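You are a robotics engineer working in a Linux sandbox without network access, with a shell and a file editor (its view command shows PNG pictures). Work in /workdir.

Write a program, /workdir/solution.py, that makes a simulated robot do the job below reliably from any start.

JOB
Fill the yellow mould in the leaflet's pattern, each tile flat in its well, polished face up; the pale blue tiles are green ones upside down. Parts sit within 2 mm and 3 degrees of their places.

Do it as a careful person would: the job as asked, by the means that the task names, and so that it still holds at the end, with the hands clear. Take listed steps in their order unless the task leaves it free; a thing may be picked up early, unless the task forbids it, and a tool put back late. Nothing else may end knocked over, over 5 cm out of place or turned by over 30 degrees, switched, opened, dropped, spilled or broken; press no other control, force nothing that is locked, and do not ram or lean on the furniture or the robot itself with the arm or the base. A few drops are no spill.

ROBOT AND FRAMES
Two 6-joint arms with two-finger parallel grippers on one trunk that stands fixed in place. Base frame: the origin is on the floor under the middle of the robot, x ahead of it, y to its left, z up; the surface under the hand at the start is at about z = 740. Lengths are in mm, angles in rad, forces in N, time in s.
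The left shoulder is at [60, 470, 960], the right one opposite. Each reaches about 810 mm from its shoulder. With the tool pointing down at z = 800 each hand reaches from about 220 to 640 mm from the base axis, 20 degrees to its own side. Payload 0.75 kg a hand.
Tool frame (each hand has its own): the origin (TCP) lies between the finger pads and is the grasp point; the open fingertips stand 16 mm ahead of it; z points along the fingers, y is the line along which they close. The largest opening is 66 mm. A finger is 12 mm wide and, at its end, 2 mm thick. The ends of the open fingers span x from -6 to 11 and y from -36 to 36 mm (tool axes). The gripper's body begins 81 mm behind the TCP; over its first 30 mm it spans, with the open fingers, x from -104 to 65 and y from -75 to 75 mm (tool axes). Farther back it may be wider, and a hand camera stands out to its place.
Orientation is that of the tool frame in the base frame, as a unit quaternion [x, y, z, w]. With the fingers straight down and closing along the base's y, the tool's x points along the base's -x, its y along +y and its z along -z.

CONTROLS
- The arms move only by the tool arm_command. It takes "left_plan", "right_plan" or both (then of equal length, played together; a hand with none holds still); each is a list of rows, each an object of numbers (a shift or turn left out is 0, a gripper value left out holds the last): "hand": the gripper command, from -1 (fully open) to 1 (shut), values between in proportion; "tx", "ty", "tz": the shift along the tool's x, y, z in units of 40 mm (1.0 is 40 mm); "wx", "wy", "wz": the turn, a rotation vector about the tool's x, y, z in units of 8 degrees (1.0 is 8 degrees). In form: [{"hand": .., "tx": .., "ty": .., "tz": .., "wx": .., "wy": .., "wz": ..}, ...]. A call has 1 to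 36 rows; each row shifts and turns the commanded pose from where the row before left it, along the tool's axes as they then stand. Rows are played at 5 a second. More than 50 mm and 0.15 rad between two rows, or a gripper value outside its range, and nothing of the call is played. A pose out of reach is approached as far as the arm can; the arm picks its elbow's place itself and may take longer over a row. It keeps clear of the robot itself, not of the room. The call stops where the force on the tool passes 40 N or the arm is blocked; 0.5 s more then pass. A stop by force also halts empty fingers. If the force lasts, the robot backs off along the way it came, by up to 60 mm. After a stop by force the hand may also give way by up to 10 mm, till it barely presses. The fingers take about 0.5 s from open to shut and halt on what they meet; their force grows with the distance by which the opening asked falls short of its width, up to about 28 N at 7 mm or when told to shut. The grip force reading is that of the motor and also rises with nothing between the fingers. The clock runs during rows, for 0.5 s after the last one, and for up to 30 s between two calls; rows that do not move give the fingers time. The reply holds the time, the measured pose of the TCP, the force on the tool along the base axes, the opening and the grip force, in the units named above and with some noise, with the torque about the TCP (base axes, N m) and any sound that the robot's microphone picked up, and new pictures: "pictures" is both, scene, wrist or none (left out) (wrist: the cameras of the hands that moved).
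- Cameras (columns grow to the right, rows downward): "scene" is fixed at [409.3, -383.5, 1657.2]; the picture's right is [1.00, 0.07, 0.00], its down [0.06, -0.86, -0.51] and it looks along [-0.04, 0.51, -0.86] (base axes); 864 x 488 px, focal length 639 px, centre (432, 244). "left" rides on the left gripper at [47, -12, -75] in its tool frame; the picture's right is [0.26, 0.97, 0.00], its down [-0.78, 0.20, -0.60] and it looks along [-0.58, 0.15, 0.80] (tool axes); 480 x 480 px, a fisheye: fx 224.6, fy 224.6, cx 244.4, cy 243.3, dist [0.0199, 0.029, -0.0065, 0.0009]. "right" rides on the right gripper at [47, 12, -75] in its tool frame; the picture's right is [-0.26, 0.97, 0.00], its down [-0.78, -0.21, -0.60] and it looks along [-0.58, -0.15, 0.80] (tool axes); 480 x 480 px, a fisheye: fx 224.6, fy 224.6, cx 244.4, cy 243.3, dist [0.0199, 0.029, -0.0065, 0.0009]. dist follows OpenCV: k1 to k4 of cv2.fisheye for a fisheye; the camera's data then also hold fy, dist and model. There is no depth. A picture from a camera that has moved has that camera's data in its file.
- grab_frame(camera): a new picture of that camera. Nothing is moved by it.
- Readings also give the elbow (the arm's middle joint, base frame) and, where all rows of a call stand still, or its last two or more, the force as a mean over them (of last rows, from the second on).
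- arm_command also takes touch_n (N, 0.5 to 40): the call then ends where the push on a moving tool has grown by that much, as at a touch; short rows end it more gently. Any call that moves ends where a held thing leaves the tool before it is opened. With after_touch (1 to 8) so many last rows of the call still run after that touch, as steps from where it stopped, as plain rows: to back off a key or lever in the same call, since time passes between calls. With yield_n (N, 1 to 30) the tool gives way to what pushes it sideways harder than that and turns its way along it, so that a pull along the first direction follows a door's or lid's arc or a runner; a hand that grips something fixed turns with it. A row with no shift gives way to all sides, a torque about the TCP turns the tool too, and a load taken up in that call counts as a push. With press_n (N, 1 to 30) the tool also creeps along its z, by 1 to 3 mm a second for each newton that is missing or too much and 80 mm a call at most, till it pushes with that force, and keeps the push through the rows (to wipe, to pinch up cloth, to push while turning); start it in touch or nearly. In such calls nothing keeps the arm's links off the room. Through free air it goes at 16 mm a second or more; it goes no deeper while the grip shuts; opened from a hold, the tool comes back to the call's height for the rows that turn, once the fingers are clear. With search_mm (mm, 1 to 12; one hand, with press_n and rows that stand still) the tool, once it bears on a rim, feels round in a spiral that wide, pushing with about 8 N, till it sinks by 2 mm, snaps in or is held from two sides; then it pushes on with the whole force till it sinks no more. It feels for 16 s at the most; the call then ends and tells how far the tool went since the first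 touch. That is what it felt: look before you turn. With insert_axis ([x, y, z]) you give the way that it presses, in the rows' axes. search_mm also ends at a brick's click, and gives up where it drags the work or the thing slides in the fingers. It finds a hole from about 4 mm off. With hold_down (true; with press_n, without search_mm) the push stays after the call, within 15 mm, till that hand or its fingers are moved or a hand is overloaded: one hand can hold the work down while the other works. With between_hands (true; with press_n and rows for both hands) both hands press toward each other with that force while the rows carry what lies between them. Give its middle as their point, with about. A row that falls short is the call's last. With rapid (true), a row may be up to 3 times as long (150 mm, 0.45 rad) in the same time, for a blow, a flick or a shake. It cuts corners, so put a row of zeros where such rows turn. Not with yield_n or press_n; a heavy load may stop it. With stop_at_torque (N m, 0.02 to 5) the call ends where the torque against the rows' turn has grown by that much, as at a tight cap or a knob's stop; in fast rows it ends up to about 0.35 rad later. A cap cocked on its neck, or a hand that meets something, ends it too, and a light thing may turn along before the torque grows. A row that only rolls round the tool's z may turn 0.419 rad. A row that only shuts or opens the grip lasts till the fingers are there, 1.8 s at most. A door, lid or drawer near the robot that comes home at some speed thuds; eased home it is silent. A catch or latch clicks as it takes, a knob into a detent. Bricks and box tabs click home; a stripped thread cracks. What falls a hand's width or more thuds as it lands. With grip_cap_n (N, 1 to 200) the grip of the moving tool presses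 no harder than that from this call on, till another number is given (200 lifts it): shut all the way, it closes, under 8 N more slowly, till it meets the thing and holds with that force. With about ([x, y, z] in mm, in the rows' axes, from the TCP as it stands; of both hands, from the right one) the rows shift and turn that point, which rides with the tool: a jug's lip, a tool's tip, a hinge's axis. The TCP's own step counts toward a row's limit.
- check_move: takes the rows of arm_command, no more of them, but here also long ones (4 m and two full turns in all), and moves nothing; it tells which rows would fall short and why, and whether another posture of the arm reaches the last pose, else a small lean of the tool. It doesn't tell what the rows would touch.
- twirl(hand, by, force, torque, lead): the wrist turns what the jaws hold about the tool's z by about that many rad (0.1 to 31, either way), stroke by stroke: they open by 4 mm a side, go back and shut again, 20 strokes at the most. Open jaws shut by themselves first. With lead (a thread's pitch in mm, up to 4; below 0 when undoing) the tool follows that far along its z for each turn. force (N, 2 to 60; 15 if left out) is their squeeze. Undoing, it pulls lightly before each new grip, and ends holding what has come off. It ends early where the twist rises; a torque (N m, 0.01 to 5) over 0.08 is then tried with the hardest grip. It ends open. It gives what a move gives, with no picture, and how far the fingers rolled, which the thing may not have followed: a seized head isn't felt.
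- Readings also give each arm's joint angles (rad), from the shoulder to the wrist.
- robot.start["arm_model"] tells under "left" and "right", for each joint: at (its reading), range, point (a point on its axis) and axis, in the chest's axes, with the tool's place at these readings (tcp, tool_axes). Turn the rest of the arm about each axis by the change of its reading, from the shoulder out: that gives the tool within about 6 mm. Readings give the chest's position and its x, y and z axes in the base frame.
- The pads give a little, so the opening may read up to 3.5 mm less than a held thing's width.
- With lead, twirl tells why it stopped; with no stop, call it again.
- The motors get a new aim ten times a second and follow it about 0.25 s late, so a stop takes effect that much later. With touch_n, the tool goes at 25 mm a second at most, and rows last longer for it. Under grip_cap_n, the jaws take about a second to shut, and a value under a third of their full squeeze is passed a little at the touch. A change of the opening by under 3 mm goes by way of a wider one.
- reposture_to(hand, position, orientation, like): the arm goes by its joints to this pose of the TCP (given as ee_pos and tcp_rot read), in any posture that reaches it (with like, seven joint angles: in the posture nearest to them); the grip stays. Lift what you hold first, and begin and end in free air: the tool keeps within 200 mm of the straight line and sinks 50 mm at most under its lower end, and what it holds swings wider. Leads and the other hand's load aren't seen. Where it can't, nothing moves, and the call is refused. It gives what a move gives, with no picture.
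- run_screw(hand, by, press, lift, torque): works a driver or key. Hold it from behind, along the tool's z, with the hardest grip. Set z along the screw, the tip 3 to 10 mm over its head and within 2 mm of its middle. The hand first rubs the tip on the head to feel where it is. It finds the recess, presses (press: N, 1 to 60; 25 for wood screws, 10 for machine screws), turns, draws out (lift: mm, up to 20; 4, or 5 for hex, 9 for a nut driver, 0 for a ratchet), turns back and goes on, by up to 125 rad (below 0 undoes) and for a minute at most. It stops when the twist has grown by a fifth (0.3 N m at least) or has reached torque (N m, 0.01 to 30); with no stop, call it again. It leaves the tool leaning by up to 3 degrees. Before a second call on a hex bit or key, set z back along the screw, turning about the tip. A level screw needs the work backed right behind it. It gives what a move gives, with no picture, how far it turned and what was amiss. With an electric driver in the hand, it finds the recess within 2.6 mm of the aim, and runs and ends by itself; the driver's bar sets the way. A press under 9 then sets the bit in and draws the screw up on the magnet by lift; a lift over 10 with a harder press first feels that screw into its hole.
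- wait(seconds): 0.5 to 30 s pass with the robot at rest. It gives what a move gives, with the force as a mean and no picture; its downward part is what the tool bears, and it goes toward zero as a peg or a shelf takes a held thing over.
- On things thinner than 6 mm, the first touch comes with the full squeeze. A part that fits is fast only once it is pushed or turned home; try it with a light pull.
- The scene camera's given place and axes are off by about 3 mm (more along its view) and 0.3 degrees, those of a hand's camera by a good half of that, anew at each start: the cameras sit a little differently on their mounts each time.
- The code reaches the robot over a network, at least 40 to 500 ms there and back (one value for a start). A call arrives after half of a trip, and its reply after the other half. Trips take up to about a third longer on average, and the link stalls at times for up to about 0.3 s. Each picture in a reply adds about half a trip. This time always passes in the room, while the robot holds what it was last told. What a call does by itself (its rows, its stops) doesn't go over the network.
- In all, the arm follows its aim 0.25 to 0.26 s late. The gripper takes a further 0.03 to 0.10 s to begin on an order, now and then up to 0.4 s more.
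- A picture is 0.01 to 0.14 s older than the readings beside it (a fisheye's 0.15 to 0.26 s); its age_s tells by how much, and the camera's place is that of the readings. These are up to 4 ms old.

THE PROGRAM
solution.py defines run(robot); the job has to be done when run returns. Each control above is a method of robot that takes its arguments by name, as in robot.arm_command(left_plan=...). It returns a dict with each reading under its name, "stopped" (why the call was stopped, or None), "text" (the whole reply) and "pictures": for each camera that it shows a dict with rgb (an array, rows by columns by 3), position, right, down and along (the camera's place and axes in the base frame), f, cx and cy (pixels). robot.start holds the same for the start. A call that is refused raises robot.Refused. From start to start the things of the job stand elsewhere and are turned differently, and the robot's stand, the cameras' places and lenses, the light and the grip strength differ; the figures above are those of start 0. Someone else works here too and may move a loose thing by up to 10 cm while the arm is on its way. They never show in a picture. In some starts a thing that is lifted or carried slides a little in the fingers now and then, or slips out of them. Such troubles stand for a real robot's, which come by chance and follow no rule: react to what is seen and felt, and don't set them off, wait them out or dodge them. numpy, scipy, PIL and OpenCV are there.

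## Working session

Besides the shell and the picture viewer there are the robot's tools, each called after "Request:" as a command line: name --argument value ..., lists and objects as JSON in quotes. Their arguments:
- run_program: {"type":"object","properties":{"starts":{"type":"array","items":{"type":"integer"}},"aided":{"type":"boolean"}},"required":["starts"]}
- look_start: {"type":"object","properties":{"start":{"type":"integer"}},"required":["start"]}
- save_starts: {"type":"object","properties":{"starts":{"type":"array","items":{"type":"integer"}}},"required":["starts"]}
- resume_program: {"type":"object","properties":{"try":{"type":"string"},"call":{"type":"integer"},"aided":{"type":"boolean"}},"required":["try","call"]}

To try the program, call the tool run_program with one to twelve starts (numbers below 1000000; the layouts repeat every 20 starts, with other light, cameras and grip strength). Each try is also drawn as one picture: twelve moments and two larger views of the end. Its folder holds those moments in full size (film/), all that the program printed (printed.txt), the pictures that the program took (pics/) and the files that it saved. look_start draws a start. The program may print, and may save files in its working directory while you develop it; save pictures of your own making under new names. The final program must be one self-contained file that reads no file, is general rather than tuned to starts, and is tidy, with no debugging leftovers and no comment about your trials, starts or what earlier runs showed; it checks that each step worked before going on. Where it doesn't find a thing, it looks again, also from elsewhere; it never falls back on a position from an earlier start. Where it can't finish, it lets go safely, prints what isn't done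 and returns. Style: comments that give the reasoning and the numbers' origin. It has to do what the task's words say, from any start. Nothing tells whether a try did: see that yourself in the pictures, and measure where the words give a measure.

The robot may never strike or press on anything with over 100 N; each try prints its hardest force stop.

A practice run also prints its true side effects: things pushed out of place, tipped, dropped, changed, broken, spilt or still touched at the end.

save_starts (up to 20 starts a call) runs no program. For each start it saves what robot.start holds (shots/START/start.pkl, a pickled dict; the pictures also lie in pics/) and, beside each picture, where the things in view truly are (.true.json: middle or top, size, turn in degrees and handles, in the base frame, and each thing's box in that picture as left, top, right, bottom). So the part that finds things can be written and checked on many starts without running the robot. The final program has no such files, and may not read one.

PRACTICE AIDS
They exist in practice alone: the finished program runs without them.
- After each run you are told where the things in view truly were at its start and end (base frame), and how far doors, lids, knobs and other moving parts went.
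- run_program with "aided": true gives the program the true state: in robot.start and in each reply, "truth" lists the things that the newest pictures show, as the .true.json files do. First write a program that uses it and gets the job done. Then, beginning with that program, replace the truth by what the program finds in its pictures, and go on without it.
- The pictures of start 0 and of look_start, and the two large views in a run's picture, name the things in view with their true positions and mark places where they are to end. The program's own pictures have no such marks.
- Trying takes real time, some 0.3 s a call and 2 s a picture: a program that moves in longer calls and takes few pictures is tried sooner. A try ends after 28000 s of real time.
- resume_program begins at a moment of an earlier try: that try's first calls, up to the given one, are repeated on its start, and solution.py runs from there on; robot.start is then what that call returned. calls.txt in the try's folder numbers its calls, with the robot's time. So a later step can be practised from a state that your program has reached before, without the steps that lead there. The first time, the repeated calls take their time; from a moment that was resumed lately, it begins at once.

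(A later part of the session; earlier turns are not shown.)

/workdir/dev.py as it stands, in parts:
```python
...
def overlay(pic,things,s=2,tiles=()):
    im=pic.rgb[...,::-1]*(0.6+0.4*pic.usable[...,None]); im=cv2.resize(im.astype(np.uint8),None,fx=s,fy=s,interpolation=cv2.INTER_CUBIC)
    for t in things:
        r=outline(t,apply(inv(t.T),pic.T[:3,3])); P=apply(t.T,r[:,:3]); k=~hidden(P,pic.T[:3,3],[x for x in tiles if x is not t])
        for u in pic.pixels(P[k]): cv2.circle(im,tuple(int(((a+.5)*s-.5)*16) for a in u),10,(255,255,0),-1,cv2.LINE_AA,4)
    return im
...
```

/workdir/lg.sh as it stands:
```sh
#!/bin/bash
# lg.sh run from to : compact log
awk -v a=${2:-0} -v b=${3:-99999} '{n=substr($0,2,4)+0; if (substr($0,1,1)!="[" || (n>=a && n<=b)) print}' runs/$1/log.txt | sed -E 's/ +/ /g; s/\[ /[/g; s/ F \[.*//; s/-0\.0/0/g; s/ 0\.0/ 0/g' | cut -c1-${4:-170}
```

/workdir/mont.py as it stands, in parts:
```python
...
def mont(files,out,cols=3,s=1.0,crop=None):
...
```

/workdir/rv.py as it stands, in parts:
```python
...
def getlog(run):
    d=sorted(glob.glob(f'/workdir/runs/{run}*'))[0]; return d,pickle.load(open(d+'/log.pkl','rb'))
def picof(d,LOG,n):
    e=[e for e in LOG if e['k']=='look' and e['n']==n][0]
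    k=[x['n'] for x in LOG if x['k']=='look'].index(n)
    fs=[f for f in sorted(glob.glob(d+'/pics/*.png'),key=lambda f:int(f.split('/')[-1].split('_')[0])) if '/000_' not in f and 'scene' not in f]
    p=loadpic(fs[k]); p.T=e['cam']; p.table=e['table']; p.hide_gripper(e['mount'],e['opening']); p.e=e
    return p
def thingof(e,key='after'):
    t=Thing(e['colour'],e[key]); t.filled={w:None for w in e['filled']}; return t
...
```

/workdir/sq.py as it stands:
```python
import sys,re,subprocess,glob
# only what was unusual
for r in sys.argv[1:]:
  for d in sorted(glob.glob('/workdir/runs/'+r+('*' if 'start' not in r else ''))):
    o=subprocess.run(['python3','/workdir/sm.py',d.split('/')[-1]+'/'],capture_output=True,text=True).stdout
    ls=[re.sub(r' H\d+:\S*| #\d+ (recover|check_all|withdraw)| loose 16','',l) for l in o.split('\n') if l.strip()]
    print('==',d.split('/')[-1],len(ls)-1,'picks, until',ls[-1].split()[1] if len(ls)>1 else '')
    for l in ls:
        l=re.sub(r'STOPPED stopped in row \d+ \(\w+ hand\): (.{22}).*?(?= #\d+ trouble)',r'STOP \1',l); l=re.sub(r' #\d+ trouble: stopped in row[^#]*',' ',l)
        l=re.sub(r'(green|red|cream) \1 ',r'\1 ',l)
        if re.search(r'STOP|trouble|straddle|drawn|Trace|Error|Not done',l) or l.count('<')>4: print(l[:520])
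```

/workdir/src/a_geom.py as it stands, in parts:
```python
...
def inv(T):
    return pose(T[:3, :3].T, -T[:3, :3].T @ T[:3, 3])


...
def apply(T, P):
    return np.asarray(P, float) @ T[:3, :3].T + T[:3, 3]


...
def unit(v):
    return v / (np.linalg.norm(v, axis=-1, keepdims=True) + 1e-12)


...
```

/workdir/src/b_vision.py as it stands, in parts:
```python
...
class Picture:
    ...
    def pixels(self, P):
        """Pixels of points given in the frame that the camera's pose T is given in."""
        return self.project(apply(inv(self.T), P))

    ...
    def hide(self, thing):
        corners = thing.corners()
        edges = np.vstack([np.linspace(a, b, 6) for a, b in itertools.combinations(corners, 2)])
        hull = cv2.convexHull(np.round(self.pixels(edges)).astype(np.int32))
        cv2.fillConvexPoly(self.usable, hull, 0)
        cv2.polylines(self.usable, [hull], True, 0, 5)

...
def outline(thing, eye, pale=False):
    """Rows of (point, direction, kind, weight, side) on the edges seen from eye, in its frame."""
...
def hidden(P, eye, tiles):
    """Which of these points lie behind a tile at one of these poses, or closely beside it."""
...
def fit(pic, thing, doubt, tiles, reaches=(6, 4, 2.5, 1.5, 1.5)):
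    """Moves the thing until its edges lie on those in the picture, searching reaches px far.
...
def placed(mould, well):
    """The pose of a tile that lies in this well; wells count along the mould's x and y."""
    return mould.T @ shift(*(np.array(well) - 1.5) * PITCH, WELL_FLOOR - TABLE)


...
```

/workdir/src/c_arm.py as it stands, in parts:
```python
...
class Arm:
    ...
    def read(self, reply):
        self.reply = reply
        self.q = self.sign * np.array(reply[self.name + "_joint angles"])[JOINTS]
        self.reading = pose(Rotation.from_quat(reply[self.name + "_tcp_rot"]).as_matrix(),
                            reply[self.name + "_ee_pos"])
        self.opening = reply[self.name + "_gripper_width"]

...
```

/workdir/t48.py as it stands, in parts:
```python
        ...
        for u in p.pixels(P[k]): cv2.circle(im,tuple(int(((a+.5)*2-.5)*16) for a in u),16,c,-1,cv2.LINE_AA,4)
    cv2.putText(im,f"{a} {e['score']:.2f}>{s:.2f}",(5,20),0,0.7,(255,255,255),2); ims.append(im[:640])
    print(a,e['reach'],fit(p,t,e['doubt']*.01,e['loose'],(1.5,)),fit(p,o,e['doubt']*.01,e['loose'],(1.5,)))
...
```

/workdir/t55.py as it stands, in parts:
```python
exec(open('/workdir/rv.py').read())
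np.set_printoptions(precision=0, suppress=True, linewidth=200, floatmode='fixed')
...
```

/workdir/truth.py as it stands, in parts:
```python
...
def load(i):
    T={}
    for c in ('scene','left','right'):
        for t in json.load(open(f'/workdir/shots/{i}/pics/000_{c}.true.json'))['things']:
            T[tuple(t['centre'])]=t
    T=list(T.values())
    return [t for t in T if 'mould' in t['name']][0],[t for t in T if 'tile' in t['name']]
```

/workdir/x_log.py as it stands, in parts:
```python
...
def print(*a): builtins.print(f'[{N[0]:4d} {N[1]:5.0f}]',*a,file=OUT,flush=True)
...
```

Request:
run_program --starts '[17,18,2,11,1,6,7,0]'

```text
start 17: the program ran to its end; ended at 1338 s after 752 calls; force stops 0; side effects: none; picture: runs/016_start17/film.png
truly, at the start (base frame, mm): sample mould middle [403.0, 102.0, 744.0], turned -87.0 degrees; red mosaic tile middle [543.0, 285.0, 760.0], turned -93.0 degrees; green mosaic tile middle [303.0, 299.0, 760.0], turned -92.0 degrees; green mosaic tile middle [472.0, -220.0, 760.0], turned -104.0 degrees; cream mosaic tile middle [469.0, 377.0, 760.0], turned -96.0 degrees; green mosaic tile middle [309.0, 388.0, 760.0], turned -99.0 degrees; red mosaic tile middle [549.0, -241.0, 760.0], turned -99.0 degrees; cream mosaic tile middle [389.0, 381.0, 760.0], turned -93.0 degrees; green mosaic tile middle [463.0, 290.0, 760.0], turned -92.0 degrees; green mosaic tile middle [296.0, -271.0, 760.0], turned -102.0 degrees; cream mosaic tile middle [394.0, -202.0, 760.0], turned -101.0 degrees; red mosaic tile middle [383.0, 295.0, 760.0], turned -90.0 degrees; green mosaic tile middle [374.0, -288.0, 760.0], turned -105.0 degrees; cream mosaic tile middle [549.0, 372.0, 760.0], turned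 -95.0 degrees; green mosaic tile middle [316.0, -185.0, 760.0], turned -101.0 degrees; green mosaic tile middle [452.0, -306.0, 760.0], turned -102.0 degrees
truly, at the end (base frame, mm): sample mould middle [371.0, 135.0, 744.0], turned -89.0 degrees; red mosaic tile middle [446.0, 213.0, 747.0], turned -89.0 degrees; green mosaic tile middle [398.0, 59.0, 747.0], turned -179.0 degrees; green mosaic tile middle [294.0, 159.0, 747.0], turned 92.0 degrees; cream mosaic tile middle [397.0, 110.0, 747.0], turned -179.0 degrees; green mosaic tile middle [448.0, 110.0, 747.0], turned -89.0 degrees; red mosaic tile middle [296.0, 57.0, 747.0], turned 1.0 degrees; cream mosaic tile middle [345.0, 160.0, 747.0], turned -179.0 degrees; green mosaic tile middle [447.0, 161.0, 747.0], turned -89.0 degrees; green mosaic tile middle [294.0, 108.0, 747.0], turned -179.0 degrees; cream mosaic tile middle [350.0, 132.0, 755.0], turned -1.0 degrees; red mosaic tile middle [396.0, 161.0, 747.0], turned -179.0 degrees; green mosaic tile middle [347.0, 58.0, 747.0], turned -179.0 degrees; cream mosaic tile middle [449.0, 60.0, 747.0], turned -89.0 degrees; green mosaic tile middle [344.0, 211.0, 747.0], turned -89.0 degrees; green mosaic tile middle [395.0, 212.0, 747.0], turned 1.0 degrees

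start 18: the program ran to its end; ended at 927 s after 559 calls; force stops 0; side effects: none; picture: runs/016_start18/film.png
truly, at the start (base frame, mm): sample mould middle [346.0, 148.0, 744.0], turned -104.0 degrees; red mosaic tile middle [477.0, 395.0, 760.0], turned -95.0 degrees; green mosaic tile middle [238.0, 416.0, 760.0], turned -94.0 degrees; green mosaic tile middle [392.0, -87.0, 760.0], turned -87.0 degrees; cream mosaic tile middle [406.0, 489.0, 760.0], turned -98.0 degrees; green mosaic tile middle [247.0, 504.0, 760.0], turned -100.0 degrees; red mosaic tile middle [472.0, -83.0, 760.0], turned -82.0 degrees; cream mosaic tile middle [327.0, 495.0, 760.0], turned -94.0 degrees; green mosaic tile middle [398.0, 402.0, 760.0], turned -94.0 degrees; green mosaic tile middle [239.0, -188.0, 760.0], turned -85.0 degrees; cream mosaic tile middle [313.0, -92.0, 760.0], turned -84.0 degrees; red mosaic tile middle [318.0, 409.0, 760.0], turned -92.0 degrees; green mosaic tile middle [319.0, -180.0, 760.0], turned -88.0 degrees; cream mosaic tile middle [486.0, 482.0, 760.0], turned -96.0 degrees; green mosaic tile middle [233.0, -100.0, 760.0], turned -83.0 degrees; green mosaic tile middle [399.0, -174.0, 760.0], turned -85.0 degrees
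truly, at the end (base frame, mm): sample mould middle [380.0, 158.0, 744.0], turned -104.0 degrees; red mosaic tile middle [473.0, 215.0, 747.0], turned -104.0 degrees; green mosaic tile middle [238.0, 416.0, 760.0], turned -94.0 degrees; green mosaic tile middle [423.0, 227.0, 747.0], turned -104.0 degrees; cream mosaic tile middle [362.0, 190.0, 747.0], turned -104.0 degrees; green mosaic tile middle [461.0, 165.0, 747.0], turned -104.0 degrees; red mosaic tile middle [393.0, -86.0, 760.0], turned 5.0 degrees; cream mosaic tile middle [399.0, 128.0, 747.0], turned -103.0 degrees; green mosaic tile middle [448.0, 116.0, 747.0], turned -104.0 degrees; green mosaic tile middle [374.0, 239.0, 747.0], turned 166.0 degrees; cream mosaic tile middle [313.0, -92.0, 760.0], turned -84.0 degrees; red mosaic tile middle [411.0, 177.0, 747.0], turned -104.0 degrees; green mosaic tile middle [337.0, 90.0, 747.0], turned -104.0 degrees; cream mosaic tile middle [437.0, 66.0, 747.0], turned -104.0 degrees; green mosaic tile middle [233.0, -100.0, 760.0], turned -83.0 degrees; green mosaic tile middle [387.0, 78.0, 747.0], turned 166.0 degrees

start 2: the program ran to its end; ended at 1291 s after 808 calls; force stops 0; side effects: none; picture: runs/016_start2/film.png
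truly, at the start (base frame, mm): sample mould middle [361.0, 55.0, 744.0], turned -7.0 degrees; green mosaic tile middle [302.0, 302.0, 760.0], turned -85.0 degrees; green mosaic tile middle [447.0, -154.0, 760.0], turned -78.0 degrees; cream mosaic tile middle [457.0, 399.0, 760.0], turned -90.0 degrees; green mosaic tile middle [298.0, 390.0, 760.0], turned -92.0 degrees; red mosaic tile middle [525.0, -138.0, 760.0], turned -73.0 degrees; cream mosaic tile middle [377.0, 393.0, 760.0], turned -86.0 degrees; green mosaic tile middle [461.0, 311.0, 760.0], turned -86.0 degrees; green mosaic tile middle [310.0, -276.0, 760.0], turned -76.0 degrees; cream mosaic tile middle [368.0, -171.0, 760.0], turned -75.0 degrees; red mosaic tile middle [381.0, 307.0, 760.0], turned -84.0 degrees; green mosaic tile middle [388.0, -257.0, 760.0], turned -79.0 degrees; cream mosaic tile middle [537.0, 402.0, 760.0], turned -88.0 degrees; green mosaic tile middle [291.0, -191.0, 760.0], turned -75.0 degrees; green mosaic tile middle [466.0, -239.0, 760.0], turned -76.0 degrees; red mosaic tile middle [544.0, -221.0, 760.0], turned -80.0 degrees
truly, at the end (base frame, mm): sample mould middle [350.0, 76.0, 744.0], turned -8.0 degrees; red mosaic tile middle [437.0, 140.0, 747.0], turned -98.0 degrees; green mosaic tile middle [278.0, 112.0, 747.0], turned 172.0 degrees; green mosaic tile middle [336.0, 155.0, 747.0], turned 172.0 degrees; cream mosaic tile middle [379.0, 97.0, 747.0], turned 172.0 degrees; green mosaic tile middle [422.0, 39.0, 747.0], turned -98.0 degrees; cream mosaic tile middle [328.0, 105.0, 747.0], turned 172.0 degrees; green mosaic tile middle [429.0, 90.0, 747.0], turned -98.0 degrees; green mosaic tile middle [386.0, 148.0, 747.0], turned 172.0 degrees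; cream mosaic tile middle [291.0, -187.0, 760.0], turned 13.0 degrees; red mosaic tile middle [383.0, 90.0, 755.0], turned -99.0 degrees; green mosaic tile middle [314.0, 4.0, 747.0], turned -8.0 degrees; cream mosaic tile middle [415.0, -10.0, 747.0], turned 172.0 degrees; green mosaic tile middle [271.0, 62.0, 747.0], turned 172.0 degrees; green mosaic tile middle [364.0, -4.0, 747.0], turned -8.0 degrees; red mosaic tile middle [321.0, 54.0, 747.0], turned -8.0 degrees

start 11: the program ran to its end; ended at 884 s after 556 calls; force stops 0; side effects: none; picture: runs/016_start11/film.png
truly, at the start (base frame, mm): sample mould middle [334.0, 215.0, 744.0], turned -8.0 degrees; red mosaic tile middle [516.0, 411.0, 760.0], turned -92.0 degrees; green mosaic tile middle [276.0, 419.0, 760.0], turned -90.0 degrees; green mosaic tile middle [475.0, -1.0, 760.0], turned -96.0 degrees; cream mosaic tile middle [440.0, 501.0, 760.0], turned -95.0 degrees; green mosaic tile middle [280.0, 507.0, 760.0], turned -97.0 degrees; red mosaic tile middle [555.0, -10.0, 760.0], turned -91.0 degrees; cream mosaic tile middle [360.0, 503.0, 760.0], turned -91.0 degrees; green mosaic tile middle [436.0, 413.0, 760.0], turned -91.0 degrees; green mosaic tile middle [308.0, -75.0, 760.0], turned -94.0 degrees; cream mosaic tile middle [396.0, 7.0, 760.0], turned -93.0 degrees; red mosaic tile middle [356.0, 416.0, 760.0], turned -89.0 degrees; green mosaic tile middle [388.0, -81.0, 760.0], turned -97.0 degrees; cream mosaic tile middle [520.0, 498.0, 760.0], turned -93.0 degrees; green mosaic tile middle [316.0, 12.0, 760.0], turned -93.0 degrees; green mosaic tile middle [467.0, -88.0, 760.0], turned -94.0 degrees
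truly, at the end (base frame, mm): sample mould middle [362.0, 234.0, 744.0], turned -6.0 degrees; red mosaic tile middle [447.0, 302.0, 747.0], turned -96.0 degrees; green mosaic tile middle [441.0, 251.0, 747.0], turned -96.0 degrees; green mosaic tile middle [475.0, 0.0, 760.0], turned -96.0 degrees; cream mosaic tile middle [339.0, 262.0, 747.0], turned -96.0 degrees; green mosaic tile middle [380.0, 155.0, 747.0], turned -96.0 degrees; red mosaic tile middle [555.0, -10.0, 760.0], turned -91.0 degrees; cream mosaic tile middle [385.0, 205.0, 747.0], turned -96.0 degrees; green mosaic tile middle [435.0, 200.0, 747.0], turned -96.0 degrees; green mosaic tile middle [329.0, 160.0, 747.0], turned -96.0 degrees; cream mosaic tile middle [396.0, 7.0, 760.0], turned -93.0 degrees; red mosaic tile middle [391.0, 256.0, 747.0], turned -96.0 degrees; green mosaic tile middle [396.0, 308.0, 747.0], turned 174.0 degrees; cream mosaic tile middle [430.0, 149.0, 747.0], turned -96.0 degrees; green mosaic tile middle [345.0, 313.0, 747.0], turned -96.0 degrees; green mosaic tile middle [467.0, -88.0, 760.0], turned -94.0 degrees

start 1: the program ran to its end; ended at 1444 s after 861 calls; force stops 0; side effects: none; picture: runs/016_start1/film.png
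truly, at the start (base frame, mm): sample mould middle [488.0, 98.0, 744.0], turned 98.0 degrees; red mosaic tile middle [537.0, 339.0, 760.0], turned -95.0 degrees; green mosaic tile middle [298.0, 361.0, 760.0], turned -94.0 degrees; green mosaic tile middle [506.0, -111.0, 760.0], turned -90.0 degrees; cream mosaic tile middle [466.0, 434.0, 760.0], turned -98.0 degrees; green mosaic tile middle [307.0, 449.0, 760.0], turned -101.0 degrees; red mosaic tile middle [586.0, -111.0, 760.0], turned -85.0 degrees; cream mosaic tile middle [386.0, 440.0, 760.0], turned -94.0 degrees; green mosaic tile middle [457.0, 346.0, 760.0], turned -94.0 degrees; green mosaic tile middle [348.0, -203.0, 760.0], turned -88.0 degrees; cream mosaic tile middle [426.0, -112.0, 760.0], turned -87.0 degrees; red mosaic tile middle [377.0, 354.0, 760.0], turned -92.0 degrees; green mosaic tile middle [428.0, -200.0, 760.0], turned -91.0 degrees; cream mosaic tile middle [545.0, 426.0, 760.0], turned -96.0 degrees; green mosaic tile middle [346.0, -116.0, 760.0], turned -86.0 degrees; green mosaic tile middle [508.0, -198.0, 760.0], turned -88.0 degrees
truly, at the end (base frame, mm): sample mould middle [415.0, 162.0, 744.0], turned 96.0 degrees; red mosaic tile middle [482.0, 245.0, 747.0], turned -84.0 degrees; green mosaic tile middle [398.0, 83.0, 747.0], turned -174.0 degrees; green mosaic tile middle [381.0, 235.0, 747.0], turned -174.0 degrees; cream mosaic tile middle [387.0, 184.0, 747.0], turned -174.0 degrees; green mosaic tile middle [493.0, 144.0, 747.0], turned -84.0 degrees; red mosaic tile middle [347.0, 77.0, 747.0], turned 7.0 degrees; cream mosaic tile middle [443.0, 138.0, 747.0], turned -174.0 degrees; green mosaic tile middle [488.0, 195.0, 747.0], turned -84.0 degrees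; green mosaic tile middle [449.0, 88.0, 747.0], turned 96.0 degrees; cream mosaic tile middle [426.0, -112.0, 760.0], turned -87.0 degrees; red mosaic tile middle [437.0, 189.0, 747.0], turned -84.0 degrees; green mosaic tile middle [348.0, -114.0, 760.0], turned -179.0 degrees; cream mosaic tile middle [499.0, 93.0, 747.0], turned -174.0 degrees; green mosaic tile middle [432.0, 240.0, 747.0], turned -84.0 degrees; green mosaic tile middle [507.0, -112.0, 760.0], turned -89.0 degrees

start 6: the program ran to its end; ended at 852 s after 554 calls; force stops 0; side effects: none; picture: runs/016_start6/film.png
truly, at the start (base frame, mm): sample mould middle [540.0, 97.0, 744.0], turned -104.0 degrees; red mosaic tile middle [643.0, 338.0, 760.0], turned -97.0 degrees; green mosaic tile middle [405.0, 367.0, 760.0], turned -95.0 degrees; green mosaic tile middle [563.0, -136.0, 760.0], turned -81.0 degrees; cream mosaic tile middle [575.0, 435.0, 760.0], turned -100.0 degrees; green mosaic tile middle [417.0, 455.0, 760.0], turned -102.0 degrees; red mosaic tile middle [642.0, -125.0, 760.0], turned -76.0 degrees; cream mosaic tile middle [496.0, 444.0, 760.0], turned -96.0 degrees; green mosaic tile middle [564.0, 348.0, 760.0], turned -96.0 degrees; green mosaic tile middle [420.0, -251.0, 760.0], turned -80.0 degrees; cream mosaic tile middle [484.0, -149.0, 760.0], turned -78.0 degrees; red mosaic tile middle [484.0, 358.0, 760.0], turned -94.0 degrees; green mosaic tile middle [499.0, -236.0, 760.0], turned -82.0 degrees; cream mosaic tile middle [655.0, 425.0, 760.0], turned -98.0 degrees; green mosaic tile middle [405.0, -164.0, 760.0], turned -78.0 degrees; green mosaic tile middle [577.0, -223.0, 760.0], turned -79.0 degrees
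truly, at the end (base frame, mm): sample mould middle [472.0, 186.0, 744.0], turned -105.0 degrees; red mosaic tile middle [503.0, 205.0, 747.0], turned -105.0 degrees; green mosaic tile middle [404.0, 230.0, 747.0], turned -105.0 degrees; green mosaic tile middle [392.0, 181.0, 747.0], turned 165.0 degrees; cream mosaic tile middle [490.0, 155.0, 747.0], turned -105.0 degrees; green mosaic tile middle [540.0, 143.0, 747.0], turned -105.0 degrees; red mosaic tile middle [379.0, 132.0, 747.0], turned -15.0 degrees; cream mosaic tile middle [527.0, 93.0, 747.0], turned -15.0 degrees; green mosaic tile middle [553.0, 192.0, 747.0], turned -105.0 degrees; green mosaic tile middle [516.0, 254.0, 747.0], turned 165.0 degrees; cream mosaic tile middle [417.0, 280.0, 747.0], turned -105.0 degrees; red mosaic tile middle [565.0, 241.0, 747.0], turned -105.0 degrees; green mosaic tile middle [478.0, 106.0, 747.0], turned -105.0 degrees; cream mosaic tile middle [454.0, 217.0, 747.0], turned -105.0 degrees; green mosaic tile middle [428.0, 119.0, 747.0], turned 165.0 degrees; green mosaic tile middle [467.0, 267.0, 747.0], turned -15.0 degrees

start 7: the program ran to its end; ended at 1539 s after 757 calls; force stops 0; side effects: none; picture: runs/016_start7/film.png
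truly, at the start (base frame, mm): sample mould middle [418.0, 126.0, 744.0], turned 178.0 degrees; red mosaic tile middle [616.0, 327.0, 760.0], turned -87.0 degrees; green mosaic tile middle [376.0, 314.0, 760.0], turned -85.0 degrees; green mosaic tile middle [507.0, -128.0, 760.0], turned -102.0 degrees; cream mosaic tile middle [532.0, 410.0, 760.0], turned -90.0 degrees; green mosaic tile middle [372.0, 403.0, 760.0], turned -92.0 degrees; red mosaic tile middle [585.0, -145.0, 760.0], turned -97.0 degrees; cream mosaic tile middle [452.0, 405.0, 760.0], turned -86.0 degrees; green mosaic tile middle [536.0, 323.0, 760.0], turned -86.0 degrees; green mosaic tile middle [333.0, -185.0, 760.0], turned -100.0 degrees; cream mosaic tile middle [429.0, -113.0, 760.0], turned -99.0 degrees; red mosaic tile middle [456.0, 319.0, 760.0], turned -84.0 degrees; green mosaic tile middle [412.0, -199.0, 760.0], turned -103.0 degrees; cream mosaic tile middle [612.0, 414.0, 760.0], turned -88.0 degrees; green mosaic tile middle [350.0, -99.0, 760.0], turned -99.0 degrees; green mosaic tile middle [491.0, -214.0, 760.0], turned -100.0 degrees
truly, at the end (base frame, mm): sample mould middle [404.0, 139.0, 744.0], turned 179.0 degrees; red mosaic tile middle [430.0, 164.0, 747.0], turned -92.0 degrees; green mosaic tile middle [428.0, 62.0, 747.0], turned -91.0 degrees; green mosaic tile middle [327.0, 116.0, 747.0], turned 179.0 degrees; cream mosaic tile middle [429.0, 113.0, 747.0], turned -91.0 degrees; green mosaic tile middle [480.0, 111.0, 747.0], turned -91.0 degrees; red mosaic tile middle [326.0, 64.0, 747.0], turned -1.0 degrees; cream mosaic tile middle [379.0, 166.0, 747.0], turned -91.0 degrees; green mosaic tile middle [481.0, 163.0, 747.0], turned -92.0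 degrees; green mosaic tile middle [381.0, 216.0, 747.0], turned -91.0 degrees; cream mosaic tile middle [429.0, -112.0, 760.0], turned -99.0 degrees; red mosaic tile middle [483.0, 214.0, 747.0], turned -92.0 degrees; green mosaic tile middle [351.0, -96.0, 760.0], turned -101.0 degrees; cream mosaic tile middle [478.0, 61.0, 747.0], turned -91.0 degrees; green mosaic tile middle [432.0, 215.0, 747.0], turned -92.0 degrees; green mosaic tile middle [377.0, 63.0, 747.0], turned 178.0 degrees

start 0: the program ran to its end; ended at 730 s after 436 calls; force stops 0; side effects: none; picture: runs/016_start0/film.png
truly, at the start (base frame, mm): sample mould middle [412.0, 215.0, 744.0], turned 7.0 degrees; red mosaic tile middle [588.0, 491.0, 760.0], turned -76.0 degrees; green mosaic tile middle [355.0, 435.0, 760.0], turned -75.0 degrees; green mosaic tile middle [493.0, -27.0, 760.0], turned -99.0 degrees; cream mosaic tile middle [491.0, 558.0, 760.0], turned -79.0 degrees; green mosaic tile middle [335.0, 522.0, 760.0], turned -82.0 degrees; red mosaic tile middle [572.0, -41.0, 760.0], turned -94.0 degrees; cream mosaic tile middle [413.0, 539.0, 760.0], turned -76.0 degrees; green mosaic tile middle [510.0, 472.0, 760.0], turned -75.0 degrees; green mosaic tile middle [322.0, -93.0, 760.0], turned -97.0 degrees; cream mosaic tile middle [414.0, -16.0, 760.0], turned -96.0 degrees; red mosaic tile middle [433.0, 454.0, 760.0], turned -74.0 degrees; green mosaic tile middle [401.0, -103.0, 760.0], turned -100.0 degrees; cream mosaic tile middle [569.0, 576.0, 760.0], turned -78.0 degrees; green mosaic tile middle [334.0, -6.0, 760.0], turned -96.0 degrees; green mosaic tile middle [481.0, -114.0, 760.0], turned -97.0 degrees
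truly, at the end (base frame, mm): sample mould middle [400.0, 224.0, 744.0], turned 7.0 degrees; red mosaic tile middle [466.0, 309.0, 747.0], turned -83.0 degrees; green mosaic tile middle [435.0, 151.0, 747.0], turned -172.0 degrees; green mosaic tile middle [493.0, -27.0, 760.0], turned -99.0 degrees; cream mosaic tile middle [428.0, 201.0, 747.0], turned -83.0 degrees; green mosaic tile middle [479.0, 208.0, 747.0], turned -83.0 degrees; red mosaic tile middle [572.0, -41.0, 760.0], turned -94.0 degrees; cream mosaic tile middle [371.0, 245.0, 747.0], turned -83.0 degrees; green mosaic tile middle [473.0, 258.0, 747.0], turned -83.0 degrees; green mosaic tile middle [385.0, 144.0, 747.0], turned -172.0 degrees; cream mosaic tile middle [414.0, -16.0, 760.0], turned -96.0 degrees; red mosaic tile middle [422.0, 252.0, 747.0], turned -83.0 degrees; green mosaic tile middle [365.0, 296.0, 747.0], turned 8.0 degrees; cream mosaic tile middle [486.0, 158.0, 747.0], turned -83.0 degrees; green mosaic tile middle [415.0, 302.0, 747.0], turned -82.0 degrees; green mosaic tile middle [481.0, -114.0, 760.0], turned -97.0 degrees
```

```bash
cd /workdir; python3 sq.py 016; cat runs/016_*/printed.txt | head
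```

```text
== 016_start0 14 picks, until 448s
297 448s (1, 3) green left 0: g3.1 . <-2.5,-1.4,2.3|0.5> <-0.1,-0.4,-2.1|0.0> M[1,1],0.10 #323 straddle !327 mould 0 0.63 [-0.3 -0.4 0.4] #332 straddle M[0,0],1.11 #344 trouble: no red tile can be brought to the next well #347 survey loose 4 #355 trouble: no red tile can be brought to the next well #358 survey loose 4 #366 trouble: no red tile can be brought to the next well #369 survey loose 4 #377 trouble: no red tile can be brought to the next well #380 survey loose 4 #388 trouble: no red tile can be brought to 
== 016_start1 39 picks, until 1268s
 #4 survey !7 mould 60 0.90 [-7.5 4.9 -0.2] !12 rack 60 1.00 [6.9 7.3 0.2] #12 straddle #32 drawn [-58.9 51.0 0.0] [0.0 0.0 0.1]
323 486s (1, 0) green right -30: !326 green 30 0.61 [1.0 -15.6 -1.5] !328 green 15 0.62 [-0.1 -1.4 -1.5] !333 green 0 0.49 [0.0 0.0 0.0] !333 green 10 0.49 [0.0 0.0 0.0] #333 trouble: the tile isn't seen #336 survey loose 8
451 705s (1, 3) green left 20: !454 green 30 0.94 [12.7 -2.8 -2.4] #454 trouble: the tile isn't where it can be gripped so #457 survey loose 5
578 915s (0, 1) green left 20: !581 green 30 0.84 [18.6 -0.4 0.2] #581 trouble: the tile isn't where it can be gripped so #584 survey !586 mould 60 0.67 [7.6 1.4 0.1] loose 3
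622 997s (0, 1) green left 20: !625 green 30 0.75 [17.7 -0.7 -0.7] #625 trouble: the tile isn't where it can be gripped so #628 survey !635 rack 60 0.97 [7.3 -0.9 -0.1] loose 3
734 1183s (0, 1) green left 20: !737 green 30 0.80 [19.4 -0.4 -0.8] #737 trouble: the tile isn't where it can be gripped so #740 survey !747 rack 60 0.97 [7.9 -0.5 0.3] loose 3
777 1268s (0, 1) green RELAY right 0: g4.8 #793 set_down !795 rack 20 0.00 [0.0 0.0 0.0] !795 rack 130 0.00 [0.0 0.0 0.0] #802 trouble: the tile doesn't get to its well #805 survey loose 3 #813 trouble: the tile doesn't get to its well #816 survey loose 3 #824 trouble: the tile doesn't get to its well #827 survey loose 3 #835 trouble: the tile doesn't get to its well #838 survey loose 3 #846 trouble: the tile doesn't get to its well #849 survey loose 3 #857 trouble: the tile doesn't get to its well #857 Not done: t
== 016_start11 14 picks, until 602s
 #4 survey !7 mould 60 0.72 [-21.9 -2.4 0.3] !12 rack 60 1.00 [-3.8 16.1 -0.9] #12 straddle !27 mould 60 0.67 [-3.3 -3.5 0.5] #27 drawn [37.0 -0.8 0.0] [0.0 0.0 0.3]
169 222s (2, 2) red left 0: !173 red 0 0.69 [-0.5 0.6 0.2] g5.0 . <-3.5,-3.4,3.3|-0.6> <0.7,0.2,-2.0|0.2> M[1,0],0.11 #189 straddle #204 straddle M[0,0],1.11
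217 285s (2, 3) green left 25: !219 green 30 0.88 [-1.9 9.5 -1.4] g5.3 !227 mould 30 0.65 [-0.6 -0.0 0.9] . <-3.2,-3.0,3.5|-0.2> !236 mould 0 0.69 [-0.7 1.0 -0.2] <-1.3,-1.0,-3.5|-0.6> !240 mould 0 0.68 [-0.5 1.0 0.0] <0.1,-1.3,-3.6|-0.1> <-4.1,-1.6,4.5|-0.1> !247 mould 0 0.66 [-0.6 1.8 0.0] <0.1,-1.2,-4.0|-0.4> !250 mould 0 0.66 [-1.1 2.5 0.1] <-0.0,-1.1,-3.9|-0.5> <-2.7,-2.0,4.3|0.5> !258 mould 0 0.67 [-0.2 1.0 -0.1] <-0.1,0.2,-2.5|-0.1> !262 mould 10 0.29 [0.0 0.0 0.0] !262 mould 120 0.29 [0.0 0.0 0.0] #262 trou
299 409s (1, 0) green blue right 0: !307 blue 0 0.65 [-1.4 0.6 0.5] !311 blue 0 0.68 [-0.2 0.1 -0.1] g5.2 #313 hand_over #314 STOP the held thing left th #318 survey !321 mould 60 0.69 [-0.6 -1.7 -0.2] loose 8
421 602s (1, 3) green blue right 0: g4.8 #429 hand_over !435 shaded 40 0.79 [8.3 10.3 8.3] g4.3 . <-4.2,-3.3,3.1|0.0> <0.4,0.1,-2.0|-0.6> !465 mould 10 0.59 [0.2 -1.4 0.6] M[0,0],1.11 #465 trouble: no red tile can be brought to the next well #468 survey !470 mould 60 0.57 [-1.5 -1.2 0.0] loose 4 #475 trouble: no red tile can be brought to the next well #478 survey !481 mould 60 0.69 [0.6 0.1 0.3] loose 4 #486 trouble: no red tile can be brought to the next well #489 survey !492 mould 60 0.58 [-0.5 -0.0 0.1] loose 4
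== 016_start17 22 picks, until 1141s
270 417s (1, 2) cream left 0: g4.5 . <-3.0,-2.2,3.1|0.4> !289 mould 0 0.56 [-0.6 0.0 0.3] <-0.2,-1.4,-2.6|0.5> !293 mould 0 0.59 [-1.2 1.6 0.2] <-0.1,-1.4,-2.2|0.0> !296 mould 0 0.65 [-1.5 0.8 -0.2] <-2.1,-1.8,2.3|0.4> !299 mould 0 0.53 [-1.1 1.6 0.1] <-0.1,-1.5,-3.0|0.3> !302 mould 0 0.56 [-1.6 1.9 -0.1] <-0.1,-1.5,-2.7|0.3> <-3.3,-3.7,3.9|0.1> !311 mould 0 0.67 [-1.2 2.1 -0.0] <0.1,-1.4,-2.0|0.5> !313 mould 0 0.49 [0.0 0.0 0.0] !313 mould 110 0.53 [-2.2 1.9 -0.6] <0.1,-1.9,-3.8|0.8> !318 mould 0 0.68 [-2.3 1.7 0.
496 822s (0, 3) cream left 0: g5.1 . !512 mould 0 0.57 [-0.1 -0.4 0.0] <-1.2,-1.4,3.2|0.3> !518 mould 0 0.31 [0.0 0.0 0.0] !518 mould 110 0.00 [0.0 0.0 0.0] #518 trouble: the mould isn't seen . . !527 mould 0 0.58 [0.1 -0.6 0.0] <-0.8,-0.7,3.1|0.0> !531 mould 0 0.36 [0.0 0.0 0.0] !531 mould 110 0.00 [0.0 0.0 0.0] #531 trouble: the mould isn't seen . #535 set_down #541 survey loose 1
548 924s (0, 3) cream left 0: !551 cream 30 0.00 [0.0 0.0 0.0] !551 cream 40 0.00 [0.0 0.0 0.0] #551 trouble: the tile isn't seen #554 survey loose 1
561 952s (0, 3) cream left -20: g5.3 . !580 mould 0 0.00 [0.0 0.0 0.0] !580 mould 110 0.00 [0.0 0.0 0.0] #580 trouble: the mould isn't seen . #584 set_down #592 survey loose 1
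599 1037s (0, 3) cream left 0: !602 cream 30 0.00 [0.0 0.0 0.0] g4.8 . !616 mould 0 0.59 [-0.0 -0.6 0.1] <-0.8,-1.8,2.4|0.1> !622 mould 0 0.38 [0.0 0.0 0.0] !622 mould 110 0.00 [0.0 0.0 0.0] #622 trouble: the mould isn't seen . . !631 mould 0 0.60 [-0.1 -0.4 0.0] <-1.8,-2.1,2.5|0.3> !636 mould 0 0.47 [0.0 0.0 0.0] !636 mould 110 0.00 [0.0 0.0 0.0] #636 trouble: the mould isn't seen . #640 set_down #646 survey loose 1
653 1141s (0, 3) cream left 0: g4.2 . !673 mould 0 0.52 [0.0 -0.5 0.0] <-1.9,-2.1,3.8|1.0> !675 mould 0 0.39 [0.0 0.0 0.0] !675 mould 110 0.00 [0.0 0.0 0.0] #675 trouble: the mould isn't seen #678 STOP the held thing left th #715 trouble: no cream tile can be brought to the next well #718 survey loose 0 #748 trouble: no cream tile can be brought to the next well #748 Not done: no cream tile can be brought to the next well. Still to fill
== 016_start18 22 picks, until 876s
 #6 survey !11 rack 60 0.98 [-8.2 -15.2 -0.4] !14 rack 60 0.78 [12.5 7.8 -0.5] #14 straddle !16 mould 30 0.99 [-6.5 -12.0 1.1] #40 drawn [34.3 -7.7 0.0] [0.0 0.0 0.3]
390 556s (0, 0) red left -25: !393 red 30 0.94 [-3.2 -8.1 -0.3] g4.5 . !402 mould 0 0.00 [0.0 0.0 0.0] !402 mould 110 0.13 [0.0 0.0 0.0] #402 trouble: the mould isn't seen . . !411 mould 0 0.00 [0.0 0.0 0.0] !411 mould 110 0.09 [0.0 0.0 0.0] #411 trouble: the mould isn't seen . #415 set_down #421 survey !426 rack 60 0.94 [8.3 10.2 0.3] !429 rack 60 0.99 [1.2 -8.8 0.6] loose 4
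429 649s (0, 0) red left -25: !431 red 30 0.91 [-7.3 -11.5 -0.4] g5.3 . !452 mould 0 0.00 [0.0 0.0 0.0] !452 mould 110 0.15 [0.0 0.0 0.0] #452 trouble: the mould isn't seen . . !461 mould 0 0.00 [0.0 0.0 0.0] !461 mould 110 0.12 [0.0 0.0 0.0] #461 trouble: the mould isn't seen . #465 set_down !467 rack 20 0.91 [-8.5 -11.3 0.4] #471 survey !476 rack 60 0.96 [8.4 11.3 -0.2] loose 4
479 753s (0, 0) red left 20: !481 red 30 0.91 [-9.2 -11.2 -3.2] #481 trouble: the tile isn't where it can be gripped so #484 survey loose 4
492 785s (0, 0) red left 15: !494 red 30 0.85 [2.6 -24.0 -0.8] #494 trouble: the tile isn't where it can be gripped so #497 survey loose 4
505 816s (0, 0) red left -20: !507 red 30 0.91 [3.2 -17.5 -0.4] #507 trouble: the tile isn't where it can be gripped so #510 survey loose 4
518 846s (0, 0) red left -20: !520 red 30 0.94 [5.1 -18.6 -0.5] #520 trouble: the tile isn't where it can be gripped so #523 survey loose 4
531 876s (0, 0) red left -25: !533 red 30 0.77 [-7.4 -7.5 -0.8] g1.7 . !549 mould 0 0.00 [0.0 0.0 0.0] !549 mould 110 0.13 [0.0 0.0 0.0] #549 trouble: the mould isn't seen #549 Not done: the mould isn't seen. Still to fill: 4/4, 4/3, 4/2, 4/1 (row #551 set_down !553 rack 20 0.87 [-9.5 -9.9 -0.2]
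== 016_start2 32 picks, until 1088s
160 235s (2, 2) red left 0: g5.5 !168 mould 30 0.19 [0.0 0.0 0.0] !168 mould 140 0.28 [0.0 0.0 0.0] #168 trouble: the mould isn't seen !172 mould 60 0.88 [-5.7 -47.1 1.0] . . <-2.4,-0.9,3.2|0.0> <0.3,-0.6,-2.1|-0.2> M[1,1],0.00 #188 straddle #205 straddle M[1,1],0.10 #230 straddle #240 straddle M[1,1],0.10
692 1047s (0, 3) cream RELAY right 0: g4.6 #700 set_down #701 STOP the held thing left th #704 survey loose 2
713 1088s (0, 3) cream RELAY right 0: !716 cream 30 0.69 [-3.7 2.6 -0.2] g5.7 #720 set_down #726 trouble: the tile doesn't get to its well #729 survey loose 2 #738 trouble: the tile doesn't get to its well #741 survey loose 2 #749 trouble: the tile doesn't get to its well #752 survey loose 2 #760 trouble: the tile doesn't get to its well #763 survey loose 2 #771 trouble: the tile doesn't get to its well #774 survey loose 2 #782 trouble: the tile doesn't get to its well #785 survey loose 2 #793 trouble: the tile doe
== 016_start6 21 picks, until 797s
 #4 survey !7 mould 60 0.92 [-6.0 -11.9 2.1] !12 rack 60 1.00 [-13.2 8.1 0.0] #28 straddle #49 drawn [-61.4 80.5 0.0] [0.0 0.0 -0.2]
49 86s (3, 0) cream left 0: g4.9 #59 trouble: out of reach . . <-2.6,-2.9,4.4|0.1> <-0.3,-0.6,-4.4|0.3> M[0,0],11.1
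440 662s (0, 1) green blue right -10: g4.6 #448 hand_over !453 shaded 40 0.87 [-3.0 17.7 -6.0] g4.0 . <-1.3,-2.5,3.7|0.1> <0.3,0.4,-3.2|-0.5> M[0,0],1.11 #474 trouble: no green tile can be brought to the next well #477 survey !479 mould 60 0.69 [-0.0 -4.4 -0.1] loose 2
== 016_start7 23 picks, until 1478s
200 344s (1, 0) green right 15: g5.6 . <-1.1,-2.0,1.9|-0.2> <0.6,2.7,-2.5|-0.3> <-1.4,-2.1,4.2|0.1> <0.5,1.7,-2.4|-0.1> M[1,1],00.1 #236 straddle #254 straddle M[0,0],1.11
393 703s (0, 1) green right -25: g4.7 . <-2.4,-3.4,2.4|0.1> !412 mould 0 0.00 [0.0 0.0 0.0] !412 mould 110 0.00 [0.0 0.0 0.0] #412 trouble: the mould isn't seen . . <-2.7,-2.0,3.3|-0.0> !430 mould 0 0.00 [0.0 0.0 0.0] !430 mould 110 0.00 [0.0 0.0 0.0] #430 trouble: the mould isn't seen . #434 set_down #440 survey loose 3
448 818s (0, 1) green left -25: g6.6 . !462 mould 0 0.34 [0.0 0.0 0.0] !462 mould 110 0.34 [0.0 0.0 0.0] #462 trouble: the mould isn't seen . #466 set_down
518 968s (0, 2) green left -25: g4.7 !533 mould 30 0.62 [-1.8 1.0 0.1] . !536 mould 0 0.00 [0.0 0.0 0.0] !536 mould 110 0.00 [0.0 0.0 0.0] #536 trouble: the mould isn't seen !540 mould 60 0.64 [1.9 -1.9 0.2] . !543 mould 30 0.69 [-2.2 2.3 0.2] . !546 mould 0 0.00 [0.0 0.0 0.0] !546 mould 110 0.00 [0.0 0.0 0.0] #546 trouble: the mould isn't seen . #550 set_down #557 survey !559 mould 60 0.61 [-0.3 0.4 -0.4] loose 2
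564 1078s (0, 2) green left -25: g6.4 . !577 mould 0 0.00 [0.0 0.0 0.0] !577 mould 110 0.00 [0.0 0.0 0.0] #577 trouble: the mould isn't seen !581 mould 60 0.66 [2.8 -2.5 0.4] . #581 set_down
587 1141s (0, 2) green left -25: g5.4 !608 mould 30 0.62 [-2.2 2.3 -0.1] . <-2.4,-1.6,1.4|0.4> !615 mould 0 0.00 [0.0 0.0 0.0] !615 mould 110 0.00 [0.0 0.0 0.0] #615 trouble: the mould isn't seen !619 mould 60 0.60 [-0.0 -2.5 0.4] . #619 set_down #625 survey !627 mould 60 0.63 [0.2 -0.2 -0.5] loose 2
632 1234s (0, 2) green left -25: g4.7 . !653 mould 0 0.00 [0.0 0.0 0.0] !653 mould 110 0.00 [0.0 0.0 0.0] #653 trouble: the mould isn't seen . . !663 mould 0 0.00 [0.0 0.0 0.0] !663 mould 110 0.00 [0.0 0.0 0.0] #663 trouble: the mould isn't seen !667 mould 60 0.69 [1.8 -2.3 0.1] . #667 set_down #676 survey loose 2
683 1355s (0, 2) green left -25: g5.5 . <-2.6,-3.8,3.7|0.4> !708 mould 0 0.00 [0.0 0.0 0.0] !708 mould 110 0.00 [0.0 0.0 0.0] #708 trouble: the mould isn't seen . . !718 mould 0 0.00 [0.0 0.0 0.0] !718 mould 110 0.00 [0.0 0.0 0.0] #718 trouble: the mould isn't seen . #722 set_down #728 survey loose 2
735 1478s (0, 2) green left -25: g5.7 . !748 mould 0 0.00 [0.0 0.0 0.0] !748 mould 110 0.00 [0.0 0.0 0.0] #748 trouble: the mould isn't seen #748 Not done: the mould isn't seen. Still to fill: 4/2, 4/1 (row/column fr #750 set_down
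```

```bash
cd /workdir && ./lg.sh 016_start0 344 356 400; ./lg.sh 016_start6 474 486 400; python3 sm.py 016_start6/ 440 600 | cut -c1-400; python3 sm.py 016_start1/ 440 810 | cut -c1-230
```

```text
[344 517] match mould 10 0.90 [0.5 0.5 -0.2] [-0.1 -0.1 -0.1]
[344 517] misfit [0 0] 1.11
[344 517] fetch
[344 517] trouble: no red tile can be brought to the next well
[344 517] recover
[346 523] step [-0.2 -0.2 30.0] miss [-0.2 0.5 0.8] [0 -0.2 0]
[347 524] survey
[349 526] match mould 60 0.81 [1.2 -1.5 0.1] [-0.4 -0.1 0.1]
[349 526] scan [('c', 1.6, 414, -19)]
[352 534] match rack 60 0.99 [0.1 -0.5 -0.2] [0.1 0 -0.2]
[352 534] scan [('r', 1.75, 576, -43), ('g', 1.98, 480, -116), ('b', 1.72, 493, -28), ('c', 1.0, 413, -17)]
[355 543] match rack 60 0.97 [-1.6 1.2 0.2] [-0.1 0 -0.1]
[355 543] scan []
[355 543] loose 4 [('g', 480, -116, 760.0), ('r', 576, -43, 760.0), ('b', 493, -28, 760.0), ('c', 414, -19, None)]
[355 543] fetch
[355 543] trouble: no red tile can be brought to the next well
[355 543] recover
[474 720] match mould 10 1.00 [0.1 -0.1 0.3] [0 0 -0.1]
[474 720] misfit [0 0] 1.11
[474 720] fetch
[474 720] trouble: no green tile can be brought to the next well
[474 720] recover
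[476 724] step [-1.3 4.4 29.7] miss [1.0 -1.9 1.8] [-0.3 -0.6 -0.4]
[477 726] survey
[479 728] match mould 60 0.69 [0 -4.4 -0.1] [-0.3 0 -0.5]
[479 728] scan [('g', 1.72, 406, 371)]
[481 733] match rack 60 0.97 [-4.4 0.5 0.2] [-0.3 0.2 0.2]
[481 733] scan [('b', 0.96, 407, 373)]
[484 742] match rack 60 0.98 [-2.6 -3.1 0.5] [0 0 0.4]
[484 742] scan [('c', 2.0, 487, -149)]
[484 742] loose 2 [('c', 487, -149, 760.0), ('g', 406, 371, 760.0)]
[484 742] fetch
[484 742] (0, 2) green green False left 0
[484 742] pick
[486 750] grip
 M[0,0],1.11
440 662s (0, 1) green blue right -10: g4.6 #448 hand_over H450:0.65[-0.5,-0.4,-1.7,-0.1,-0.3,0.3] !453 shaded 40 0.87 [-3.0 17.7 -6.0] g4.0 H463:1.00[-1.3,0.4,0.0,-0.2,-2.1,-0.6] . <-1.3,-2.5,3.7|0.1> H470:0.93[-0.7,-0.0,0.5,-1.2,-1.6,-0.5] <0.3,0.4,-3.2|-0.5> M[0,0],1.11 #474 trouble: no green tile can be brought to the next well #474 recover #477 survey !479 mould 60 0.69 [-0.0 -4.4 -0.1] loose 
484 742s (0, 2) green green left 0: g5.2 . H498:0.74[-0.0,0.4,-0.1,0.3,-0.5,0.1] <-1.5,-2.7,3.7|-0.2> H502:0.80[-0.6,-0.2,0.7,-0.2,0.3,-0.4] <0.4,0.5,-2.0|-0.3> M[0,0],1.11
506 772s (0, 3) cream cream RELAY right 0: g4.8 #514 set_down H516:0.88[0.3,-1.6,-1.0,0.6,0.9,0.1] !516 mould 20 0.83 [-0.7 -9.9 -0.4]
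520 797s (0, 3) cream cream left -5: !523 cream 30 0.00 [0.0 0.0 0.0] !523 cream 40 1.00 [-1.1 7.7 -1.1] g5.2 H537:0.54[0.1,-0.3,-0.3,-0.3,-0.2,-0.5] !537 mould 30 0.90 [2.3 8.8 0.8] . <-3.2,-3.2,1.8|-0.2> <-0.4,0.1,-2.8|0.1> !548 mould 10 0.56 [-0.4 -1.1 -0.0] M[0,0],1..1 #548 check_all #550 withdraw
 g5.4 #445 set_down !447 rack 20 0.96 [-9.1 1.4 1.4]
451 705s (1, 3) green green left 20: !454 green 30 0.94 [12.7 -2.8 -2.4] #454 trouble: the tile isn't where it can be gripped so #454 recover #457 survey loose 5
464 740s (1, 3) green blue right 0: !466 green 30 0.69 [-3.7 -0.8 -1.0] g4.0 #475 set_down
481 765s (1, 3) green blue right 0: g5.2 #489 hand_over H491:0.93[0.1,-2.1,2.4,-1.3,0.1,0.1] !494 shaded 40 0.79 [13.7 6.6 15.6] g4.8 . <-3.1,-1.4,3.6|0.2> H514:0.70[-0.4,-0.1,0.2,-0.0,-0.9,-0.4] <-0.0,0.3,-3.7|-0.6> !518 mould 10
518 824s (0, 0) red red right -20: g5.8 . <-4.3,-1.1,3.4|0.1> <-2.1,0.0,-5.1|-0.2> <-0.5,0.5,-2.8|0.5> !546 mould 10 0.60 [0.4 0.5 -0.2] M[0,0],11..
546 866s (0, 1) green green right -30: !551 green 0 0.33 [0.0 0.0 0.0] g5.8 #555 set_down H557:0.90[1.0,0.2,0.8,0.4,-0.9,-0.1] !557 rack 20 0.90 [-2.9 -7.1 0.6]
564 894s (0, 1) green blue right 0: !566 green 30 0.93 [-11.0 -1.7 0.2] g5.1 #572 set_down
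578 915s (0, 1) green green left 20: !581 green 30 0.84 [18.6 -0.4 0.2] #581 trouble: the tile isn't where it can be gripped so #581 recover #584 survey !586 mould 60 0.67 [7.6 1.4 0.1] loose 3
591 949s (0, 1) green blue right 0: !593 green 30 0.73 [-10.3 -1.0 -1.5] g4.2 #602 set_down H604:0.82[-0.0,-0.7,0.4,-0.2,0.2,-0.3] !604 rack 20 0.87 [-9.3 -0.6 -0.3]
608 975s (0, 1) green blue right 0: g4.4 #616 set_down
622 997s (0, 1) green green left 20: !625 green 30 0.75 [17.7 -0.7 -0.7] #625 trouble: the tile isn't where it can be gripped so #625 recover #628 survey !635 rack 60 0.97 [7.3 -0.9 -0.1] loose 3
635 1031s (0, 1) green blue right 0: g4.8 #647 set_down
653 1057s (0, 1) green green RELAY right 0: g4.7 #664 set_down H666:0.94[-0.8,0.1,0.7,0.4,0.0,-0.1] !666 rack 20 0.00 [0.0 0.0 0.0] !666 rack 130 0.00 [0.0 0.0 0.0]
671 1088s (0, 1) green green RELAY right 0: g5.4 #682 set_down !684 rack 20 0.00 [0.0 0.0 0.0] !684 rack 130 0.00 [0.0 0.0 0.0]
689 1113s (0, 1) green green RELAY right 0: g4.0 #698 set_down
705 1140s (0, 1) green green RELAY right 0: g4.9 #714 set_down
720 1161s (0, 1) green blue right 0: !722 green 30 0.60 [-2.5 -1.1 -0.3] g4.8 #728 set_down
734 1183s (0, 1) green green left 20: !737 green 30 0.80 [19.4 -0.4 -0.8] #737 trouble: the tile isn't where it can be gripped so #737 recover #740 survey !747 rack 60 0.97 [7.9 -0.5 0.3] loose 3
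747 1218s (0, 1) green blue right 0: !749 green 30 0.59 [-5.1 -1.9 -0.1] g5.1 #755 set_down
761 1240s (0, 1) green green RELAY right 0: !763 green 30 0.68 [-6.6 1.6 -0.7] g5.5 #771 set_down !773 rack 20 0.23 [0.0 0.0 0.0] !773 rack 130 0.23 [0.0 0.0 0.0]
777 1268s (0, 1) green green RELAY right 0: g4.8 #793 set_down H795:0.83[-0.2,0.5,1.9,2.1,-0.7,0.3] !795 rack 20 0.00 [0.0 0.0 0.0] !795 rack 130 0.00 [0.0 0.0 0.0] #802 trouble: the tile doesn't get to its well #802 recover #805 
```

```bash
cd /workdir && cat > t58.py <<'E'
exec(open('/workdir/rv.py').read())
ims=[]
for a in sys.argv[2:]:
    r,n=a.split(':'); n=int(n); d=f'/workdir/runs/{sys.argv[1]}_start{r}'; L=pickle.load(open(d+'/log.pkl','rb'))
    p=picof(d,L,n); es=[e for e in L if e['k']=='match' and e['n']==n]
    h=[e for e in es if e['held']]; e=[e for e in es if e['colour']=='mould'][0]; p.T=e['cam']
    if h: p.hide(thingof(h[-1]))
    t=thingof(e,'before'); sh=fit(p,t,e['doubt'],e['loose'],(5,3,2,1.5,1.5))
    im=overlay(p,[],1.3); im=np.clip(255*(im/255.)**0.7,0,255).astype(np.uint8)
    r_=outline(t,apply(inv(t.T),p.T[:3,3])); P=apply(t.T,r_[:,:3]); k=~hidden(P,p.T[:3,3],[placed(t,w) for w in t.filled])
    for u,el in zip(p.pixels(P[k]),unit(p.T[:3,3]-P[k])[:,2]): cv2.circle(im,tuple(int(((a+.5)*1.3-.5)*16) for a in u),14,(255,255,0) if el>0.5 else (255,0,255),-1,cv2.LINE_AA,4)
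    cv2.putText(im,f"{a} {e['score']:.2f}",(5,20),0,0.7,(255,255,255),2); ims.append(im[:540]); print(a,sh)
mont(ims,'v/a.png',3,1)
E
python3 t58.py 016 7:412 7:536 18:402 17:518 17:299 11:262
```

```text
7:412 [nan nan  1. nan nan nan]
7:536 [ nan  nan 0.96  nan 0.86  nan]
18:402 [ nan  nan  nan 1.    nan 0.93]
17:518 [ nan 0.38 0.53  nan  nan  nan]
17:299 [ nan 0.63 1.    nan 0.66 0.39]
11:262 [1.   0.38  nan  nan  nan 0.24]
```

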